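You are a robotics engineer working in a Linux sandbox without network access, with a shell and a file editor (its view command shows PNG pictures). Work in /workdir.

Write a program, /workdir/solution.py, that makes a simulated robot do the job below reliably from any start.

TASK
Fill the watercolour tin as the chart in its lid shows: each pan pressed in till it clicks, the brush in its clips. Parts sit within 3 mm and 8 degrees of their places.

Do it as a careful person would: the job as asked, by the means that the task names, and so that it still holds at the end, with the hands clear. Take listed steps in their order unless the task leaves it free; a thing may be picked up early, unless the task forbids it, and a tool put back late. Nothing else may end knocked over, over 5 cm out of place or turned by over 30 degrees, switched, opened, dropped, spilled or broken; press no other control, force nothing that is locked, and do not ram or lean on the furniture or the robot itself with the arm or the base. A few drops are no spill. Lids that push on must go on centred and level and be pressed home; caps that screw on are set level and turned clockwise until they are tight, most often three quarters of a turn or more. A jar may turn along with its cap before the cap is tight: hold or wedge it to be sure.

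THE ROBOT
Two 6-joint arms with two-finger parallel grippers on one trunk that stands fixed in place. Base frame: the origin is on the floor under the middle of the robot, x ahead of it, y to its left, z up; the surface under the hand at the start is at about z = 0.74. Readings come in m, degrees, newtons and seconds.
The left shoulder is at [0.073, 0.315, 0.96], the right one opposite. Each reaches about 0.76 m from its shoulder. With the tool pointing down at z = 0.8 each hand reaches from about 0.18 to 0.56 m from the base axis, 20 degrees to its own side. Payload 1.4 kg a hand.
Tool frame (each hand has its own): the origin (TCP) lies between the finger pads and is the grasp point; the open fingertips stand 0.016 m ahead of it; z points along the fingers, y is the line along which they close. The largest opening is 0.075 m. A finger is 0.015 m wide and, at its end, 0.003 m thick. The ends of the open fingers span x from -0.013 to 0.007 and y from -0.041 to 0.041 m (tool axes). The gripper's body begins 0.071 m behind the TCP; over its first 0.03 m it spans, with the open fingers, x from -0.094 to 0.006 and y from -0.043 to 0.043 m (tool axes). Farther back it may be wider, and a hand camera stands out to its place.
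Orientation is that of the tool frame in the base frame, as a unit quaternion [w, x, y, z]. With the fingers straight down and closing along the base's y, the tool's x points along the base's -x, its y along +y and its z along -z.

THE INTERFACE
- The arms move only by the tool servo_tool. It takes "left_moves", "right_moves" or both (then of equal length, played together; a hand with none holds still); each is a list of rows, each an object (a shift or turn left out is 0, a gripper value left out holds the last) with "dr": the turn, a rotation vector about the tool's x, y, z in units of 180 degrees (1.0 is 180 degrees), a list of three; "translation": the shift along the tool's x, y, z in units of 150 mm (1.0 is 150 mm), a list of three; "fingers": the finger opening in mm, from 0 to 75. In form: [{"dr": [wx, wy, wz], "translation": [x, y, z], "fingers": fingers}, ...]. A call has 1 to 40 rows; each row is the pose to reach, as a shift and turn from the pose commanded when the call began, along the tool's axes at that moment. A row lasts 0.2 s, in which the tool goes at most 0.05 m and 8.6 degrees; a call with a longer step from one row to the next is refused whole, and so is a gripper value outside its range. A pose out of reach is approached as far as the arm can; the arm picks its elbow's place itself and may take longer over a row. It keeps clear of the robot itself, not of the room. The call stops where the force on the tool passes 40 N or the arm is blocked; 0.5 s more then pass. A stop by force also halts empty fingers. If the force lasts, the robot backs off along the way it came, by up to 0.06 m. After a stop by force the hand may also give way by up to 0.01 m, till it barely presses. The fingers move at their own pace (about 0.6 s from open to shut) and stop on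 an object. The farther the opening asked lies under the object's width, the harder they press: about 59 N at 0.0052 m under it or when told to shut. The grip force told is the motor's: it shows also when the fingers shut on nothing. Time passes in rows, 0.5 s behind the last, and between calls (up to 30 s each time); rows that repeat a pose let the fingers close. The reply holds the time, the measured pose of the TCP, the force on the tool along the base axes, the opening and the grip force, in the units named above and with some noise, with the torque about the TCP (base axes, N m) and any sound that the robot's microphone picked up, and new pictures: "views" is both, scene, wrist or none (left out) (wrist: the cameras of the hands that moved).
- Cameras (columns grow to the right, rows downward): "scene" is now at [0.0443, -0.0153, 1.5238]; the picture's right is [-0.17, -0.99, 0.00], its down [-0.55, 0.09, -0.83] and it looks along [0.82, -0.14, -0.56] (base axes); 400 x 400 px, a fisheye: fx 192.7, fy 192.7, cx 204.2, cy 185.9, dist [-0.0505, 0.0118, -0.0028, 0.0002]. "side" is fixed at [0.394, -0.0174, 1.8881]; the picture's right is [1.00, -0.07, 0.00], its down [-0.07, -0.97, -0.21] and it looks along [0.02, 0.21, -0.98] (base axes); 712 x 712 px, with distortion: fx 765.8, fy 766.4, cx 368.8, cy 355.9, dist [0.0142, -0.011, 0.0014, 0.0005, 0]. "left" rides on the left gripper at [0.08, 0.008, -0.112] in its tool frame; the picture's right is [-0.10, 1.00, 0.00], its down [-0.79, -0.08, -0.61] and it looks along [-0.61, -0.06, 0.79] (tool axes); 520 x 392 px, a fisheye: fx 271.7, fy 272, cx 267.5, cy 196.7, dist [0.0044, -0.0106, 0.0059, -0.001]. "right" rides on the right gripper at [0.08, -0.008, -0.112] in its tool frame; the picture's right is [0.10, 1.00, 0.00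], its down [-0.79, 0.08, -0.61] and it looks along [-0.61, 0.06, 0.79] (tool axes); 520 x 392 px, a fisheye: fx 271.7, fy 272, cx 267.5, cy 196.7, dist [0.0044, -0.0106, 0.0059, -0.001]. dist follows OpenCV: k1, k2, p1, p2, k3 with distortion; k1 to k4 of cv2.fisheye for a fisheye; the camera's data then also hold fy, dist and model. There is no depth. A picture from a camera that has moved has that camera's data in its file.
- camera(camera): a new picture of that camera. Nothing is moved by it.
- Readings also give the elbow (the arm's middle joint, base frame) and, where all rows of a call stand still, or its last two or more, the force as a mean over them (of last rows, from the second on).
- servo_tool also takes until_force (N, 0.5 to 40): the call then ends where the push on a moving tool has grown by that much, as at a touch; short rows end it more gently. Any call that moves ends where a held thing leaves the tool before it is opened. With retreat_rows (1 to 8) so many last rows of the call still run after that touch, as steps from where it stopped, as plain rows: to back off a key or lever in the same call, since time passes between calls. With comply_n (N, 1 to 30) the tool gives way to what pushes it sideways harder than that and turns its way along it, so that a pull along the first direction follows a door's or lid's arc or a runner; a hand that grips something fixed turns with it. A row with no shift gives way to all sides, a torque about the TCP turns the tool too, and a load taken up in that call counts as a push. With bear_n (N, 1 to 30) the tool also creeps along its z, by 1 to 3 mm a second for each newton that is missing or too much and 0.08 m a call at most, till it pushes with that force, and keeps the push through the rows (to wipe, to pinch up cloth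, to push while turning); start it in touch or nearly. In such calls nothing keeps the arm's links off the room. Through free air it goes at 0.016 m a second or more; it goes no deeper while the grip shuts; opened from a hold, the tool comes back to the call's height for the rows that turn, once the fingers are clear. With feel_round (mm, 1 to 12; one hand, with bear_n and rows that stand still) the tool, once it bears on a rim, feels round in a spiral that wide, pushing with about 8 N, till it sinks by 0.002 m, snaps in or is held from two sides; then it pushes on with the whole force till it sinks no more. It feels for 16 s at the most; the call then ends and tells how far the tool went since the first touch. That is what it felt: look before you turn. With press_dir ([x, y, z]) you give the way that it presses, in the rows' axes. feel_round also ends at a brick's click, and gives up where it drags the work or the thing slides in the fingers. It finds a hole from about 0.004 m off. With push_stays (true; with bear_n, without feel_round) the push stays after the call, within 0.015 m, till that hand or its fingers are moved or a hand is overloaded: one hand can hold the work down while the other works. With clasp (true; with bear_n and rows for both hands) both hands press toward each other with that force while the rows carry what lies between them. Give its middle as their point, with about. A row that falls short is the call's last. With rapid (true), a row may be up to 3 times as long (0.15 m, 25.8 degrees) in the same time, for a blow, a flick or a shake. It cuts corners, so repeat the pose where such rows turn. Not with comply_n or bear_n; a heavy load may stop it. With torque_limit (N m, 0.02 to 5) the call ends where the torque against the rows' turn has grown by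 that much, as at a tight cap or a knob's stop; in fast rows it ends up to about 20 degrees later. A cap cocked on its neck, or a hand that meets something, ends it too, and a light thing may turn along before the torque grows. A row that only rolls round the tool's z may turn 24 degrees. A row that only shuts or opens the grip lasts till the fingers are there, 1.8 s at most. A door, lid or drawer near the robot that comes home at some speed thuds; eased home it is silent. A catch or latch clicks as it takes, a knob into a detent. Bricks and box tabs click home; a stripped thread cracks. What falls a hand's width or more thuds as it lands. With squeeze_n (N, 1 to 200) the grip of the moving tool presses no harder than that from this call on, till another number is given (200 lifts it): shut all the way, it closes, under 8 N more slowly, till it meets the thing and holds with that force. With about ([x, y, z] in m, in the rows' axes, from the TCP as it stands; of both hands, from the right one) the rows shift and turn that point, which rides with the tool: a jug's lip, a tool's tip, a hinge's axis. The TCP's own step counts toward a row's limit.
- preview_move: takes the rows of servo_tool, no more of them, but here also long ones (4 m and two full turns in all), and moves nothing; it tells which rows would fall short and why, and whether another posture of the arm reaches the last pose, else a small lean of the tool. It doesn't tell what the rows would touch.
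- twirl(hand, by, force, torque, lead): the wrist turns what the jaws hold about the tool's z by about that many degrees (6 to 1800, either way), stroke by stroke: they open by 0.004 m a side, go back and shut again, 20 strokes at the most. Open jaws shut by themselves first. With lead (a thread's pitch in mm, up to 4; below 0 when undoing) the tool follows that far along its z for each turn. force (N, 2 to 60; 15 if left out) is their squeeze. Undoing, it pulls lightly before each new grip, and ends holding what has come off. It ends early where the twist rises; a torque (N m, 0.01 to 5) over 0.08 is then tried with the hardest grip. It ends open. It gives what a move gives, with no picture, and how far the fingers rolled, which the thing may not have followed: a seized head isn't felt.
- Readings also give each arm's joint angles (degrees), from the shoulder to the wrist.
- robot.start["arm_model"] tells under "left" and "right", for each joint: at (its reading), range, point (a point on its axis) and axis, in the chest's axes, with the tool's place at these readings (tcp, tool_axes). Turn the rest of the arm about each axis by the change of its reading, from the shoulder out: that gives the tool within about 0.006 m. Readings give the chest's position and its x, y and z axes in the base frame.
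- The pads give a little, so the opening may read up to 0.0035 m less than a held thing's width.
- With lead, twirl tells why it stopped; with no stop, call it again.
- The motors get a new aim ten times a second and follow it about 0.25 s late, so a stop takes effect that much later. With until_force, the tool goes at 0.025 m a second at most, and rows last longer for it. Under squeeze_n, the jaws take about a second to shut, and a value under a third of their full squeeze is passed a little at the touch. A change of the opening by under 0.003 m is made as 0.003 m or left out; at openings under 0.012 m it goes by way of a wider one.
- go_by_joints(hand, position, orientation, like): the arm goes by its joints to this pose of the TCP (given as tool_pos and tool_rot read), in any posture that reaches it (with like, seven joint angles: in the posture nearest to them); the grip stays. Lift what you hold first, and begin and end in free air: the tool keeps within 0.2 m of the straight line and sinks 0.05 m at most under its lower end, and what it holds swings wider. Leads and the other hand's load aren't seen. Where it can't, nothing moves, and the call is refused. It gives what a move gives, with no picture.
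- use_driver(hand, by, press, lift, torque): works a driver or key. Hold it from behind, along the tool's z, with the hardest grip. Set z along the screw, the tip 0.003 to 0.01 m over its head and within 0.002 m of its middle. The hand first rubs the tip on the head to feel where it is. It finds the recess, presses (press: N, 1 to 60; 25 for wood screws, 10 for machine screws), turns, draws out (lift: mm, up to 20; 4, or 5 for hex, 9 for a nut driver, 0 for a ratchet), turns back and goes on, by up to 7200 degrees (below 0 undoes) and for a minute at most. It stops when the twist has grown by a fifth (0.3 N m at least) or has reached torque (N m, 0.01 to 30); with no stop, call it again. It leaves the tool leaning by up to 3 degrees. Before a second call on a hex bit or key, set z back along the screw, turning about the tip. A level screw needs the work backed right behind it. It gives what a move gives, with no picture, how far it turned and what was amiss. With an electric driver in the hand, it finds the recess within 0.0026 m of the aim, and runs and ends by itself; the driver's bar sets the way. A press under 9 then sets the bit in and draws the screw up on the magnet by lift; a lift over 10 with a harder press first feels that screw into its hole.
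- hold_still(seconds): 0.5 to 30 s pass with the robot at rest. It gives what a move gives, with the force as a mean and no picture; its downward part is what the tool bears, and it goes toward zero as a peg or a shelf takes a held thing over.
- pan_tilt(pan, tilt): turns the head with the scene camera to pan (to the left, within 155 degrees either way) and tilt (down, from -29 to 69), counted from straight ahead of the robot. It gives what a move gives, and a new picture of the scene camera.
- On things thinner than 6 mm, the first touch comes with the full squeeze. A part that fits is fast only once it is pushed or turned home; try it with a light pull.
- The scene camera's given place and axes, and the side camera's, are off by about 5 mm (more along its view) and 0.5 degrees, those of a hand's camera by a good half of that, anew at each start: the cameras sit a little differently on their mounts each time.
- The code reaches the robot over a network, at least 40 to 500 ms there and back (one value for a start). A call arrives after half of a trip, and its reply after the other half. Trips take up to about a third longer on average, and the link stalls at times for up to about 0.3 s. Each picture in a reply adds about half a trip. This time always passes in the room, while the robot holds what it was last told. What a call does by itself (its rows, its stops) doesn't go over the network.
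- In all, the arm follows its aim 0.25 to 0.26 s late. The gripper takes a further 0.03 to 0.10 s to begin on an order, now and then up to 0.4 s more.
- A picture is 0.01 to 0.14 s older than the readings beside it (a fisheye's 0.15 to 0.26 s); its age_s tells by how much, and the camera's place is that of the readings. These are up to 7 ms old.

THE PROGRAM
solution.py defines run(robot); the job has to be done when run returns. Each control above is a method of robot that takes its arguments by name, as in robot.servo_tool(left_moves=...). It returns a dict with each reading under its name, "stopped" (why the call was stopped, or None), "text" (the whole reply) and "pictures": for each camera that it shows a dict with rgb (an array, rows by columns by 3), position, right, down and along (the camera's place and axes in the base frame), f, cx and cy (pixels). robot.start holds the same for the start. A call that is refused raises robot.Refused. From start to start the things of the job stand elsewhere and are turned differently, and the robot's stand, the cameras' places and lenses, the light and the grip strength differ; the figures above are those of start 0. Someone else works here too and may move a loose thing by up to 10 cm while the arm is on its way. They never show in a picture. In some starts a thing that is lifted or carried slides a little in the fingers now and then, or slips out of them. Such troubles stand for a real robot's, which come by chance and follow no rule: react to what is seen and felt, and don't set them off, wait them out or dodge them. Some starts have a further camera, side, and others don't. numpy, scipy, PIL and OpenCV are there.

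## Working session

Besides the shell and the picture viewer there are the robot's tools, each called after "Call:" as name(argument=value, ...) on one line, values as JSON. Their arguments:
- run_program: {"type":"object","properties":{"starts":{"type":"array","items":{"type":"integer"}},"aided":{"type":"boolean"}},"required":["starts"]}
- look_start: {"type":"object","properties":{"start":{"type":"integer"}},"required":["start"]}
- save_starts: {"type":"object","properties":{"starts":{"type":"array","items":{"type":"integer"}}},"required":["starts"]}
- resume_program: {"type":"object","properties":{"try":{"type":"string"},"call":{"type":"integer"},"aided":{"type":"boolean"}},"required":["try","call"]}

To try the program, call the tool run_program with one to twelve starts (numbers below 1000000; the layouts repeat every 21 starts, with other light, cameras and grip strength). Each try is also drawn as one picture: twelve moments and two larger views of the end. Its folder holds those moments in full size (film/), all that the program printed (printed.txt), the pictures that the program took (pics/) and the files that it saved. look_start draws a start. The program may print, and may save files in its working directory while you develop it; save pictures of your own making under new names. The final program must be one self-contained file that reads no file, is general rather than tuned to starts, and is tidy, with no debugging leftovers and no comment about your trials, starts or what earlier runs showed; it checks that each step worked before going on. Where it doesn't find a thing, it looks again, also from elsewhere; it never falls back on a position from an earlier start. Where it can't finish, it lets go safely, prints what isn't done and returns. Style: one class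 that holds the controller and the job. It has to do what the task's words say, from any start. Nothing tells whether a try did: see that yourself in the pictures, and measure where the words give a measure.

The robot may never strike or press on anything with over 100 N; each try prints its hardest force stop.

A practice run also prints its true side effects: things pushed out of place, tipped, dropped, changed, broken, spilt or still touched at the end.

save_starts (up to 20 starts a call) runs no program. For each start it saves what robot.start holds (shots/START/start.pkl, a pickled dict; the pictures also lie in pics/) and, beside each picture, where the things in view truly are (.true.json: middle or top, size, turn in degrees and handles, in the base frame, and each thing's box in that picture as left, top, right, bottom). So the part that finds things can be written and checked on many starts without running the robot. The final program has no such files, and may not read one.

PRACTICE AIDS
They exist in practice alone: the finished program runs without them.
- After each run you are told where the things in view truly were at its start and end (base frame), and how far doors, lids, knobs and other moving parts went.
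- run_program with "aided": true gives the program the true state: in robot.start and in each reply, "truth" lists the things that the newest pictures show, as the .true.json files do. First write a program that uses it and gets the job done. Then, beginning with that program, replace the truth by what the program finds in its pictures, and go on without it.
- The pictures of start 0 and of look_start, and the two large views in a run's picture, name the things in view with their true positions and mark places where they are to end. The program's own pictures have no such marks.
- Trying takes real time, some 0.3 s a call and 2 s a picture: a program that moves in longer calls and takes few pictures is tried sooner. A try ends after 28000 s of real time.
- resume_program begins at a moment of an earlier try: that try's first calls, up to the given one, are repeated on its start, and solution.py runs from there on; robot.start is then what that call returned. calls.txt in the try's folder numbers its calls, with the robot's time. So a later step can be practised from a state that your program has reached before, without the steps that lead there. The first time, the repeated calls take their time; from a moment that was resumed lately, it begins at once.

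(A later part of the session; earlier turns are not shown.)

```bash
cd /workdir/dev; cat p2.py
```

```text
from p1 import *


# ---------------------------------------------------------------- pictures

LINEAR = ((np.arange(256) / 255) ** 2.2).astype(np.float32)
CAMERA_MOUNT = {"left": twist((-0.4966, -0.5474, 1.6017, 0.0801, 0.0078, -0.1108)),
                "right": twist((-0.5338, -0.4838, 1.4155, 0.08, -0.0079, -0.1115))}


def make_view(picture, pose):
    """A fisheye picture with its lens, its pose and the mask of pixels that show the room."""
    rgb = np.asarray(picture["rgb"], np.uint8)
    view = SimpleNamespace(rgb=rgb, pose=pose, focal=np.array([picture["f"], picture["fy"]]),
                           centre=np.array([picture["cx"], picture["cy"]]), dist=picture["dist"],
                           light=LINEAR[rgb], free=np.zeros(rgb.shape[:2], np.uint8))
    view.free[2:-2, 2:-2] = 1
    rows, columns = np.indices(rgb.shape[:2])
    view.free[np.hypot(columns - view.centre[0], rows - view.centre[1]) > 1.02 * view.focal[0]] = 0
    return view


def lens(view, angle):
    square = angle ** 2
    return 1 + square * np.polyval(view.dist[3::-1], square)


def pixels(view, points):
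    """Where points given in the camera's frame show."""
    radius = np.hypot(points[..., 0], points[..., 1]) + 1e-12
    angle = np.minimum(np.arctan2(radius, points[..., 2]), 1.5)
    return points[..., :2] * (angle * lens(view, angle) / radius)[..., None] * view.focal + view.centre


def rays(view, uv):
    """The directions of pixels in the camera's frame."""
    m = (uv - view.centre) / view.focal
    radius = angle = norm(m) + 1e-12
    for _ in range(5):
        angle = radius / lens(view, angle)
    return np.concatenate([m * (np.sin(angle) / radius)[..., None], np.cos(angle)[..., None]], -1)


def project(view, points):
    """Where points given in the base frame show."""
    return pixels(view, (points - place(view.pose)) @ view.pose[:3, :3])


def sample(image, uv, method=cv2.INTER_LINEAR):
    """The image at pixels uv (any shape); zero outside it."""
    flat = uv.reshape(-1, 2).astype(np.float32)
    padded = np.resize(flat, (len(flat) // 512 + 1, 512, 2))
    values = cv2.remap(image, padded, None, method).reshape((-1,) + image.shape[2:])
    return values[:len(flat)].reshape(uv.shape[:-1] + image.shape[2:])


def in_sight(view, uv):
    return sample(view.free, uv, cv2.INTER_NEAREST) > 0


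def cover(view, points, grow=0):
    """Take the outline of points (camera frame) out of the view's free pixels."""
    hull = cv2.convexHull(np.round(pixels(view, points)).astype(np.int32))
    cv2.fillConvexPoly(view.free, hull, 0)
    cv2.polylines(view.free, [hull], True, 0, 1 + 2 * grow)


def cover_hand(view, mount, gap):
    """Mask the fingers and the gripper's body."""
    for side in (-1, 1):
        outline = [(x, side * (gap / 2 + y), z) for z, thick in ((0.016, 0.0025), (-0.01, 0.0075), (-0.058, 0.028))
                   for x in (z - 0.02, 0.0065) for y in (0, thick)]
        cover(view, apply(inverse(mount), outline[:8]), 2)
        cover(view, apply(inverse(mount), outline[4:]), 2)
    cover(view, apply(inverse(mount), grid((-0.094, 0.008), (-0.06, 0, 0.06), (-0.066, -0.1))), 4)


def hidden(eye, points, boxes):
    """Which points lie behind one of the boxes as seen from the eye."""
    behind = np.zeros(len(points), bool)
    for pose, half in boxes:
        start, ends = apply(inverse(pose), [eye])[0], apply(inverse(pose), points)
        times = (np.array([-half, half])[:, None] - start) / (ends - start + 1e-12)
        enter, leave = times.min(0).max(-1), times.max(0).min(-1)
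        behind |= (enter < leave) & (enter < 0.995) & (leave > 0)
    return behind


def find_edges(image, uv, normals, reach):
    """The offset along each normal to the steepest rise of the image, and the rise's contrast."""
    steps = np.arange(-reach - 1.5, reach + 1.6, 0.5)
    along = normals[:, ::-1] * (-1, 1)
    lines = uv[:, None, None] + normals[:, None, None] * steps[:, None, None] + along[:, None, None] * [[-1], [0], [1]]
    profile = sample(image, lines, cv2.INTER_CUBIC).mean(2)
    rise, steps = profile[:, 2:] - profile[:, :-2], steps[1:-1]
    row = np.arange(len(uv))
    k = (rise * np.exp(-0.5 * (steps / reach) ** 2))[:, 2:-2].argmax(1) + 2
    before, peak, after = rise[row, k - 1], rise[row, k], rise[row, k + 1]
    offset = np.clip(0.5 * (before - after) / np.minimum(before - 2 * peak + after, -1e-9), -1, 1)
    return steps[k] + 0.5 * offset, peak / (profile[row, k + 1] + 0.01)


def edge_normals(view, pose, edges):
    """Pixels of edge points (point, tangent, bright side), and normals towards the bright side."""
    uv, ahead, bright = pixels(view, apply(pose, edges[0] + 1e-4 * np.array([0 * edges[1], edges[1], edges[2]])))
    normals = unit((ahead - uv)[:, ::-1] * (-1, 1))
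    return uv, normals * np.sign(((bright - uv) * normals).sum(-1))[:, None]


def edge_points(segments):
    """Points, tangents and bright sides along segments (start, end, bright side, count)."""
    rows = [(np.add(a, np.subtract(b, a) * (i + 0.5) / n), unit(np.subtract(b, a)), side)
            for a, b, side, n in segments for i in range(n)]
    return np.array(rows, float).transpose(1, 0, 2)


def least_squares(residuals, steps, spread, offset=0.0, scale=1.0, rounds=3):
    """Robust Gauss-Newton about zero, with a prior of the given spread about -offset."""
    x = np.zeros(len(steps))
    for _ in range(rounds):
        r = residuals(x + np.vstack([np.zeros(len(x)), np.diag(steps)]))
        slopes = (r[1:] - r[0]) / np.reshape(steps, (-1, 1))
        weighted = slopes / (scale ** 2 + r[0] ** 2)
        stiffness = weighted @ slopes.T + np.diag(1 / np.square(spread))
        tries = x - np.outer([0.5, 1, 2, 4], np.linalg.solve(stiffness, weighted @ r[0] + (x + offset) / np.square(spread)))
        costs = np.log1p((residuals(tries) / scale) ** 2).sum(1) + norm((tries + offset) / spread) ** 2
        x = tries[costs.argmin()]
    return x, stiffness


# ---------------------------------------------------------------- the tin

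FLOOR, WELL_Y, WELL_PITCH, CLIP_Y = 0.0054, 0.0085, 0.022, -0.03
WELL_X = (np.arange(8) - 3.5) * WELL_PITCH
CARD = LID @ shift((0, 0, -0.0059))
SQUARES = apply(CARD, grid(WELL_X, [0.056], [0]))
PAN_ROW = (shift((0, WELL_Y, 0.011)), np.array([0.088, 0.016, 0.007]))


def tin_edges(eye):
    """The tin's borders between black and white that show from the eye (tin frame)."""
    tray, card = [], []
    for s in (-1, 1):
        z = FLOOR if s * eye[0] < 0.1 else 0.013
        tray.append(((s * 0.1001, -0.037, z), (s * 0.1001, 0.037, z), (-s, 0, 0), 18))
        z = FLOOR if s * eye[1] < 0.043 else 0.013
        tray.append(((-0.094, s * 0.043, z), (0.094, s * 0.043, z), (0, -s, 0), 32))
        if s * eye[0] < 0.1:
            tray.append(((s * 0.103, -0.037, 0.013), (s * 0.103, 0.037, 0.013), (s, 0, 0), 8))
        if s * eye[0] < 0.09:
            card.append(((s * 0.0979, 0.012, 0), (s * 0.0979, 0.08, 0), (-s, 0, 0), 10))
        for x in WELL_X:
            u = 0.056 + s * 0.0159
            card.append(((x + s * 0.0097, 0.043, 0), (x + s * 0.0097, 0.069, 0), (s, 0, 0), 4))
            card.append(((x - 0.007, u, 0), (x + 0.007, u, 0), (0, s, 0), 3))
    if eye[1] < 0.043:
        tray.append(((-0.094, -0.0463, 0.013), (0.094, -0.0463, 0.013), (0, -1, 0), 16))
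    card.append(((-0.09, 0.0077, 0), (0.09, 0.0077, 0), (0, 1, 0), 16))
    edges = edge_points(tray)
    if unit(eye - SQUARES[3]) @ CARD[:3, 2] > 0.2:
        chart = edge_points(card) @ CARD[:3, :3].T
        chart[0] += place(CARD)
        edges = np.concatenate([edges, chart], 1)
    lid = (CARD @ shift((0, 0.047, -0.002)), np.array([0.106, 0.05, 0.0015]))
    return edges[:, ~hidden(eye, edges[0], [PAN_ROW, lid])]


def track_tin(view, guess, reaches=(7, 5, 3, 2, 1.5)):
    """Fit the tin's edges. Gives its pose, the share and number of edges that fit, and the fit's stiffness."""
    image = cv2.GaussianBlur(view.light.min(2), (0, 0), 0.7)
    start = pose = inverse(view.pose) @ guess
    for reach in reaches:
        edges = tin_edges(place(inverse(pose)))
        uv, normals = edge_normals(view, pose, edges)
        shown = in_sight(view, uv) & in_sight(view, uv + 3 * normals) & in_sight(view, uv - 3 * normals)
        if shown.sum() < 30:
            return SimpleNamespace(pose=guess, share=0.0, count=0)
        points, uv, normals = edges[0, shown], uv[shown], normals[shown]
        offset, contrast = find_edges(image, uv, normals, reach)
        clear = contrast > 0.12

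        def residuals(x):
            moved = pixels(view, apply(pose @ twist(x), points[clear])) - uv[clear]
            return (moved * normals[clear]).sum(-1) - offset[clear] + 0.1

        x, stiffness = least_squares(residuals, [1e-4] * 3 + [1e-5] * 3, [0.03] * 3 + [0.01] * 3,
                                     untwist(inverse(start) @ pose), reach / 4)
        good = np.abs(residuals(x)) < 0.7
        pose = pose @ twist(x)
    return SimpleNamespace(pose=view.pose @ pose, share=good.sum() / shown.sum(), count=good.sum(),
                           stiffness=stiffness)


# ---------------------------------------------------------------- the fingers

def finger_edges(gap):
    """The fingers' outline as their own camera sees it (tool frame)."""
    segments = []
    for s in (-1, 1):
        outer, inner = np.array([[(6.5, 2.9, 16), (6.5, 7.7, -11.2), (6.8, 19.5, -40)],
                                 [(-6.6, 0, 16), (-27.3, 0.5, -10), (-46.7, 2.1, -30)]]) * (1e-3, s * 1e-3, 1e-3)
        tip = np.array([(0.0065, s * 0.0009, 0.016), (0.0065, s * 0.002, 0.016)])
        for line, side, count in ((outer, (0, s, 0), 8), (inner, (0, -s, 0), 6), (tip, (0, 0, 1), 3)):
            line = line + (0, s * gap / 2, 0)
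            segments += [(a, b, side, count) for a, b in zip(line, line[1:])]
    return edge_points(segments)


def fit_mount(views, nominal):
    """Where the camera sits on the hand, from views of the fingers at different openings; and the share that fits."""
    images = [cv2.GaussianBlur(view.light.mean(2), (0, 0), 0.7) for view in views]
    start = pose = inverse(nominal)
    for reach in (7, 5, 3, 2, 1.5, 1.5):
        found = []
        for view, image in zip(views, images):
            edges = finger_edges(view.gap)
            uv, normals = edge_normals(view, pose, edges)
            offset, contrast = find_edges(image, uv, normals, reach)
            found.append((edges[0], uv + offset[:, None] * normals, normals, contrast > 0.2))
        points, uv, normals, clear = map(np.concatenate, zip(*found))

        def residuals(x):
            return ((pixels(views[0], apply(twist(x) @ pose, points)) - uv) * normals).sum(-1)[..., clear]

        x, _ = least_squares(residuals, [1e-4] * 3 + [1e-5] * 3, [0.005] * 3 + [0.002, 0.002, 0.003],
                             untwist(pose @ inverse(start)), reach / 5)
        share = (np.abs(residuals(x)) < 0.4).sum() / len(points)
        pose = twist(x) @ pose
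    return inverse(pose), share
```

```bash
cd /workdir/dev; cat p3.py
```

```text
from p2 import *


# ---------------------------------------------------------------- colours

# Each material: its colour beside the table's wood, and its spread in saturation, hue and brightness.
MATERIALS = {
    "yellow": ((267, 219, 52), (0.09, 0.02, 0.25)),
    "orange": ((265, 138, 58), (0.08, 0.02, 0.16)),
    "red": ((220, 68, 60), (0.1, 0.025, 0.25)),
    "purple": ((125, 76, 154), (0.065, 0.025, 0.3)),
    "blue": ((66, 87, 170), (0.1, 0.025, 0.3)),
    "green": ((60, 137, 70), (0.1, 0.035, 0.3)),
    "brown": ((153, 95, 62), (0.055, 0.014, 0.22)),
    "black": ((62, 57, 50), (0.06, 0.025, 0.3)),
    "pink": ((266, 163, 188), (0.035, 0.018, 0.22)),
    "turquoise": ((62, 160, 150), (0.09, 0.025, 0.33)),
    "white": ((185, 171, 150), (0.05, 0.014, 0.33)),
    "wood": ((199, 160, 108), (0.028, 0.013, 0.35)),
}
NAMES = list(MATERIALS)
BLACK, WHITE, WOOD = map(NAMES.index, ("black", "white", "wood"))
SHADES, SPREADS = (np.array(column, np.float32) for column in zip(*MATERIALS.values()))
WORK_AREA = np.array([(0.26, -0.4), (0.66, 0.5)])


def tone(rgb):
    """Chroma (a complex number) and brightness of colours."""
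    r, g, b = np.moveaxis(np.maximum(rgb, 0) + 8, -1, 0)
    return (r - g + 1j * (r + g - 2 * b) / 1.732) / (r + g + b), np.log(np.maximum(np.maximum(r, g), b))


def unlikeness(rgb):
    """How unlike each material colours are, as a negative log likelihood."""
    (chroma, level), (own_chroma, own_level) = tone(rgb[..., None, :]), tone(SHADES)
    off = (chroma - own_chroma) * (np.abs(own_chroma) / own_chroma)
    level = level - own_level
    level[..., BLACK] = np.maximum(level[..., BLACK], 0)
    square = (off.real / SPREADS[:, 0]) ** 2 + (off.imag / SPREADS[:, 1]) ** 2 + (level / SPREADS[:, 2]) ** 2
    return 5 * np.log1p(square / 7) + np.log(SPREADS.prod(1) / SPREADS[WOOD].prod())


def classify(view):
    """Add to the view the gain that gives the wood its usual colour, and each pixel's odds for each material."""
    points = grid(*np.linspace(*WORK_AREA, 50).T, [TABLE])
    uv = project(view, points)
    seen = in_sight(view, uv)
    near = np.argsort(norm(points[seen] - place(view.pose)))[:1200]
    colours = sample(view.rgb, uv[seen][near]).astype(np.float32)
    warm = colours[colours[:, 0] > 1.45 * colours[:, 2] + 10]
    view.gain = SHADES[WOOD] / np.median(warm, 0) if len(warm) > 20 else np.ones(3, np.float32)
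    likely = np.exp(-unlikeness(cv2.GaussianBlur(view.rgb * view.gain, (0, 0), 0.7)))
    view.odds = (likely / (likely.sum(-1, keepdims=True) + 1e-4)).astype(np.float32)


def evidence(view, materials):
    """A map from -1 to 1 of whether a pixel shows one of the materials; 0 where the view is masked."""
    return (2 * view.odds[..., materials].sum(-1) - 1) * view.free


def search_tin(view, count=4):
    """The poses on the table at which a tin would best explain the colours in the view, best first."""
    border = lambda x, y, z: np.vstack([grid(np.linspace(-x, x, 9), (-y, y), [z]),
                                        grid((-x, x), np.linspace(-y, y, 5)[1:-1], [z])])
    outside = border(0.113, 0.056, 0.006)
    parts = [grid(np.linspace(-0.092, 0.092, 8), (-0.035, -0.018, 0.034), [FLOOR]),
             grid(WELL_X, [WELL_Y], [FLOOR]), border(0.1015, 0.0445, 0.012), outside[outside[:, 1] < 0.05],
             apply(CARD, grid(np.linspace(-0.09, 0.09, 7), (0.015, 0.033, 0.08), [0])), SQUARES]
    solid, paint = list(range(WOOD)), list(range(WHITE))
    maps = {side: [evidence(view, m) for m in materials] for side, materials in (
        (True, ([WHITE], solid, solid, [WOOD], [WHITE], paint)),
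        (False, ([WHITE, BLACK], solid, solid, [WOOD], [BLACK], [BLACK])))}

    def score(places, blur):
        poses = shift(places * (1, 1, 0) + TABLE * UP) @ spin(2, places[:, 2])
        card = poses @ CARD
        facing = (unit(place(view.pose) - place(card)) * card[:, :3, 2]).sum(1)
        sums = np.zeros((len(parts), len(places)))
        for side, images in maps.items():
            these = (facing > 0) == side
            seen = (inverse(view.pose) @ poses[these]).astype(np.float32)
            for row, points, image in zip(sums, parts, images):
                row[these] = sample(cv2.GaussianBlur(image, (0, 0), blur), pixels(view, apply(seen, points))).sum(1)
        return poses, sums[:4].sum(0) + sums[4:].sum(0) * np.minimum(2 * np.abs(facing), 1)

    per_metre = view.focal[0] / (place(view.pose)[2] - TABLE)
    places = grid(np.arange(0.28, 0.63, 0.016), np.arange(-0.28, 0.29, 0.016), np.arange(0, 360, 12) * DEG)
    total, best = score(places, 0.005 * per_metre)[1], []
    for _ in range(count):
        at = places[total.argmax()]
        total[(norm(places[:, :2] - at[:2]) < 0.05) & (np.cos(places[:, 2] - at[2]) > 0.7)] = -np.inf
        for size in (0.005, 0.0025, 0.0012):
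            around = at + grid(*[range(-3, 4)] * 3) * (size, size, 10 * size)
            poses, near = score(around, 0.5 * size * per_metre)
            at = around[near.argmax()]
        best.append((near.max(), poses[near.argmax()]))
    return [pose for _, pose in sorted(best, key=lambda item: -item[0])]


# ---------------------------------------------------------------- the pans

PAN = np.array([0.0095, 0.015, 0.006])
BOARD = 0.008
CORNERS = grid((-1, 1), (-1, 1), (-1, 1))
FACES = np.array([[0, 1, 3, 2], [4, 6, 7, 5], [0, 4, 5, 1], [2, 3, 7, 6], [0, 2, 6, 4], [1, 5, 7, 3]])
PAN_BODY = CORNERS * (0.0094, 0.0149, 0.005) - (0, 0, 0.001) - 0.0004 * CORNERS * (CORNERS[:, 2:] < 0) * (1, 1, 0)
PAN_PAINT = CORNERS * (0.0083, 0.0141, 0.001) + (0, 0, 0.005)
LEANS = np.array([(0, 0), (0, 20), (25, 0), (47, 0), (22, 16), (22, -16), (90, 0), (90, 18), (90, -18), (180, 0),
                  (0, 90)]) * DEG
ATTITUDES = (spin(2, np.arange(0, 360, 15) * DEG) @ (spin(0, LEANS[:, 1]) @ spin(1, LEANS[:, 0]))[:, None])


def face_cover(corners, directions, blur):
    """How much each face of a box (corners in the camera's frame) covers each direction."""
    faces = corners[..., FACES, :]
    outward = np.cross(faces[..., 1, :] - faces[..., 0, :], faces[..., 2, :] - faces[..., 0, :])
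    facing = (outward * faces[..., 0, :]).sum(-1) < 0
    borders = unit(np.cross(np.roll(faces[facing], -1, -2), faces[facing])) * (0.85 / blur)
    inside = np.tanh(borders.astype(np.float32) @ directions.T.astype(np.float32))
    covered = np.zeros(facing.shape + (len(directions),), np.float32)
    covered[facing] = np.maximum(inside[:, :2] + inside[:, 2:], 0).prod(1) / 4
    return covered


def pan_layers(poses, directions, blur):
    """How much the body's six faces, the paint's sides and the paint's top cover each direction."""
    body, paint = (face_cover(apply(poses, box), directions, blur) for box in (PAN_BODY, PAN_PAINT))
    body[:, 5] = np.maximum(body[:, 5] - paint.sum(1), 0)
    paint *= (np.maximum(1 - body.sum(1), 0) / np.maximum(paint.sum(1), 1e-3)).clip(0, 1)[:, None]
    return np.concatenate([body, paint[:, :4].sum(1, keepdims=True), paint[:, 5:]], 1)


def pan_patch(view, poses, image):
    """The pixels in and around pans (camera frame): directions, colours, and sectors for the background."""
    outline = pixels(view, apply(poses, CORNERS * PAN)).reshape(-1, 2)
    mask = np.zeros_like(view.free)
    hull = cv2.convexHull(np.round(outline).astype(np.int32))
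    cv2.fillConvexPoly(mask, hull, 1)
    cv2.polylines(mask, [hull], True, 1, 7)
    rows, columns = np.nonzero(mask & view.free)
    uv = np.stack([columns, rows], 1)
    bearing = np.arctan2(*(uv - outline.mean(0)).T) * 6 / np.pi
    sectors = np.maximum(1 - np.abs((bearing - np.arange(12)[:, None] + 6) % 12 - 6), 0)
    return rays(view, uv), image[rows, columns] * view.gain, sectors.astype(np.float32)


def draw_pan(patch, poses, blur):
    """Draw a pan at each pose, each face in the colour that fits best. Gives misfits, colours and areas."""
    directions, seen, sectors = patch
    layers = pan_layers(poses, directions, blur)
    layers = np.concatenate([layers, sectors * np.maximum(1 - layers.sum(1, keepdims=True), 0)], 1)
    colours = np.linalg.solve(layers @ layers.swapaxes(1, 2) + 0.01 * np.eye(20, dtype=np.float32), layers @ seen)
    return (layers.swapaxes(1, 2) @ colours - seen).reshape(len(poses), -1), colours, layers.sum(-1)


def fit_pan(view, guess, spread, blurs=(1.6, 0.6)):
    """The pose near the guess at which a drawn pan matches the picture; spread is along the pan's own axes."""
    start = pose = inverse(view.pose) @ guess
    for blur in blurs:
        patch = pan_patch(view, pose, cv2.GaussianBlur(view.rgb, (0, 0), blur))
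        if len(patch[0]) < 80:
            break
        x, _ = least_squares(lambda x: draw_pan(patch, pose @ twist(x), np.hypot(blur, 0.75) / view.focal[0])[0],
                             [2e-3] * 3 + [1e-4] * 3, spread, untwist(inverse(start) @ pose), 40.0)
        pose = pose @ twist(x)
    return view.pose @ pose


def judge_pans(view, poses):
    """Sightings of a pan at each pose: how badly it fits, how much of it shows and what its colour is."""
    seen = inverse(view.pose) @ poses
    patch = pan_patch(view, seen, cv2.GaussianBlur(view.rgb, (0, 0), 0.6))
    misfits, colours, areas = draw_pan(patch, seen, 0.95 / view.focal[0])
    plain = np.sum((patch[1] - patch[1].mean(0)) ** 2) + 1 if len(patch[1]) else 1
    sightings = []
    for pose, local, misfit, colour, area in zip(poses, seen, misfits, colours, areas + 1e-6):
        outline = cv2.convexHull(pixels(view, apply(local, CORNERS * PAN)).astype(np.float32))
        paint = area[6:8] @ colour[6:8] / area[6:8].sum()
        as_paint, as_other = unlikeness(paint), unlikeness(colour)
        if as_paint.argmin() in (BLACK, WHITE):
            rimmed = colour[5].sum() > 1.4 * paint.sum() and (pose[2, 2] > 0.5 or paint.max() < 55)
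            as_paint[BLACK] = as_paint.min() + (0 if rimmed else 4)
        stray = np.clip(as_other[:6, [BLACK, WHITE]].min(1) - as_other[:6, :WHITE].min(1), 0, 4) @ area[:6]
        bare = np.clip(as_paint[:WHITE].min() - as_paint.min(), 0, 4)
        _, axis, angle = resting(pose)
        unusual = (angle > DEG) + (axis == 1) + 2 * (pose[2, 2] < -0.5)
        misfit = np.sum(misfit ** 2) / plain * (1 + (stray + bare * area[6:8].sum()) / area[:8].sum())
        sightings.append(SimpleNamespace(
            view=view, pose=pose, misfit=misfit, cost=np.log(misfit + 0.003) + 0.17 * unusual, paint=area[6:8].sum(),
            shown=area[:8].sum() / cv2.contourArea(outline) / 0.9,
            wood=(as_other[8:, WOOD] < as_other[8:].min(1) + 1.5) @ area[8:] / area[8:].sum(),
            colour=np.minimum(as_paint[:WHITE] - as_paint[:WHITE].min(), 8)
            * np.clip(area[7] / 150 - 0.3, 0, 1) * (1 - bare / 4)))
    return sightings


def resting(pose):
    """The pose turned so that the axis nearest to the vertical is vertical; that axis, and the angle turned."""
    axis = np.abs(pose[2, :3]).argmax()
    up = pose[:3, axis] * np.sign(pose[2, axis])
    angle = np.arccos(min(up[2], 1))
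    turn = Rotation.from_rotvec(unit(np.cross(up, UP)) * angle).as_matrix()
    return frame(turn @ pose[:3, :3], place(pose)), axis, angle


def refit_pan(view, pose, turn=0.2):
    """Fit a pan from a pose; one that lies flat stays so."""
    _, axis, angle = resting(pose)
    return fit_pan(view, pose, np.r_[np.where((np.arange(3) == axis) | (angle > DEG), turn, 1e-5), [0.004] * 3])


def best_pan(view, guesses):
    """The best sighting from any of the guesses."""
    fits = [fit_pan(view, guess, [0.2] * 3 + [0.004] * 3) for guess in guesses]
    best = min(judge_pans(view, np.array(fits)), key=lambda sighting: sighting.misfit).pose
    starts = [resting(best)[0]] + [resting(fit)[0] for fit in fits if abs(fit[2, 0]) > 0.9][:1]
    starts += [start @ spin(1, np.pi) for start in starts if abs(start[2, 0]) > 0.9][-1:]
    fits = [refit_pan(view, start) for start in starts + [best]]
    fits = [fit for fit in fits if not DEG < resting(fit)[2] < 12 * DEG]
    return min(judge_pans(view, np.array(fits)), key=lambda sighting: sighting.cost)


def is_pan(sighting):
    return sighting.shown > 0.6 and sighting.wood > 0.65 and sighting.misfit < 0.08 + min(sighting.paint / 1200, 0.13)


def turn_between(a, b):
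    """The angle between two attitudes of a pan, which looks the same turned end for end."""
    return norm(untwist(inverse(a) @ b @ spin(2, [0, np.pi]))[:, :3]).min()


def fuse(sightings):
    """The attitude that suits the latest sightings best, at the point nearest to all their lines of sight."""
    sightings = sightings[-4:]
    attitudes = []
    for sighting in sorted(sightings, key=lambda s: norm(place(s.pose) - place(s.view.pose)) / s.shown ** 2):
        if all(turn_between(sighting.pose, other) > 9 * DEG for other in attitudes):
            attitudes.append(sighting.pose)
    options = [[s if turn_between(s.pose, attitude) < 9 * DEG else
                judge_pans(s.view, refit_pan(s.view, frame(attitude[:3, :3], place(s.pose)), 0.02)[None])[0]
                for s in sightings] for attitude in attitudes]
    best = np.argmin([sum(s.cost for s in option) for option in options])
    weights, points = [], [place(s.pose) for s in options[best]]
    for s, point in zip(sightings, points):
        line = point - place(s.view.pose)
        weights.append(np.linalg.inv(np.eye(3) * (0.008 * norm(line)) ** 2 + np.outer(line, line) * 0.022 ** 2))
    point = np.linalg.solve(sum(weights), sum(w @ p for w, p in zip(weights, points)))
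    return frame(attitudes[best][:3, :3], point), options[best]


def guess_pans(view, point, paint_map, white_map):
    """For each way of lying, the pose near a point that covers most paint and white; the best few, with scores."""
    seen = inverse(view.pose) @ shift(point)
    step = 0.0016 * view.focal[0] / norm(place(seen))
    centre = pixels(view, place(seen))
    uv, moves = centre + step * grid(range(-12, 13), range(-12, 13)), step * grid(range(-5, 6), range(-5, 6))
    layers = pan_layers((seen @ ATTITUDES).reshape(-1, 4, 4), rays(view, uv), 0.4 * step / view.focal[0])
    scores = sum(part.sum(1) @ sample(image, uv + moves[:, None]).T
                 for part, image in ((layers[:, 6:], paint_map), (layers[:, :6], white_map))).reshape(len(LEANS), -1)
    guesses = []
    for lean in np.argsort(-scores.max(1)):
        yaw, move = divmod(scores[lean].argmax(), len(moves))
        guesses.append((scores[lean].max(), shift(on_level(view, centre + moves[move], point[2])) @ ATTITUDES[lean, yaw]))
    return guesses


def on_level(view, uv, height):
    """The points at a height that show at pixels uv."""
    direction = rays(view, uv) @ view.pose[:3, :3].T
    return place(view.pose) + direction * ((height - place(view.pose)[2]) / np.minimum(direction[..., 2:], -1e-3))


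def find_pans(view, wanted):
    """The pans that the view shows at the places for which wanted(points) holds."""
    white_map = np.maximum(evidence(view, [WHITE]), -0.6)
    seeds = []
    for k in range(WHITE + 1):
        blob = cv2.GaussianBlur(view.odds[..., k] * view.free, (0, 0), 4)
        rows, columns = np.nonzero((blob > 0.35) & (blob >= cv2.dilate(blob, np.ones((15, 15)))))
        points = on_level(view, np.stack([columns, rows], 1), TABLE + 0.015)
        near = wanted(points) & (norm(points - place(view.pose)) < 0.36)
        seeds += [(k, point) for point in points[near]]
    found = []
    for k, point in seeds:
        if any(norm(point - place(pan.pose)) < 0.014 for pan in found if pan.good):
            continue
        guesses = guess_pans(view, point - 0.005 * UP, evidence(view, [k] if k < WHITE else list(range(WHITE))), white_map)
        if guesses[0][0] < 45 or any(norm(place(guesses[0][1]) - place(pan.pose)) < 0.008 for pan in found if pan.good):
            continue
        pan = best_pan(view, [pose for _, pose in guesses[:3]])
        pan.score = guesses[0][0]; pan.k = k
        pan.good = is_pan(pan)
        found.append(pan)
    return found


# ---------------------------------------------------------------- the brush

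BRUSH = np.array([0.066, 0.0045, 0.0045])
FERRULE = 0.037


def track_brush(view, guess, spread):
    """Fit the red handle's outline. Gives the pose (x to the tip), and the numbers of side points and ends that fit."""
    image = cv2.GaussianBlur(tone(view.rgb * view.gain)[0].real.clip(0, 0.4), (0, 0), 0.7)
    start = pose = inverse(view.pose) @ guess
    along = np.linspace(-0.062, FERRULE - 0.003, 25)
    radius = np.interp(along, (-0.066, -0.05), (0.0028, 0.0043))
    for reach in (8, 5, 3, 2, 1.5):
        eye = place(inverse(pose))
        near = unit(eye * (0, 1, 1))
        side, x = np.cross((1, 0, 0), near), np.eye(3)[0]
        edges = [(a * x + s * r * side, x, -s * side) for a, r in zip(along, radius) for s in (-1, 1)]
        for s in (-0.001, 0, 0.001):
            edges += [(-0.066 * x + np.sign(eye[0] + 0.066) * 0.0027 * near + s * side, side, x),
                      (FERRULE * x + 0.004 * near + s * side, side, -x)]
        edges = np.array(edges).transpose(1, 0, 2)
        uv, normals = edge_normals(view, pose, edges)
        offset, contrast = find_edges(image, uv, normals, reach)
        clear = in_sight(view, uv + 2 * normals) & in_sight(view, uv - 2 * normals) & (contrast > 0.12)

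        def residuals(step):
            moved = pixels(view, apply(pose @ twist(step), edges[0])) - uv
            return ((moved * normals).sum(-1) - offset) * clear

        step, _ = least_squares(residuals, [1e-4] * 3 + [1e-5] * 3, spread, untwist(inverse(start) @ pose), reach / 2)
        good = clear & (np.abs(residuals(step)) < 1.2)
        pose = pose @ twist(step)
    return SimpleNamespace(pose=view.pose @ pose, sides=good[:50].sum(), ends=int(good[50::2].any()) + int(good[51::2].any()))


def find_brush(view, wanted):
    """The brush, if the view shows all its handle at a place for which wanted(points) holds."""
    red = evidence(view, [NAMES.index("red")])
    rows, columns = np.nonzero(red[::3, ::3] > 0)
    seeds = on_level(view, 3 * np.stack([columns, rows], 1), TABLE + 0.015)
    seeds = seeds[wanted(seeds) & (norm(seeds - place(view.pose)) < 0.36)]
    if not len(seeds):
        return None
    poses = (shift(seeds)[:, None] @ spin(2, np.arange(0, 360, 4) * DEG)).reshape(-1, 4, 4)
    seen = (inverse(view.pose) @ poses).astype(np.float32)
    parts = ((grid(np.linspace(-0.06, 0.032, 12), (-0.002, 0.002), [0]), red),
             (grid(np.linspace(-0.055, 0.03, 5), (-0.009, 0.009), [0]), -red),
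             (grid((-0.074, 0.043), [0, 0], [0]), -red), (grid((0.043, 0.049), [0], [0]), evidence(view, [WHITE])))
    scores = sum(sample(image, pixels(view, apply(seen, points))).sum(1) for points, image in parts)
    fit = track_brush(view, poses[scores.argmax()], (1e-5, 1e-5, 0.1, 0.01, 0.01, 0.01))
    return fit if scores.max() > 22 and fit.sides > 32 and fit.ends == 2 else None
```

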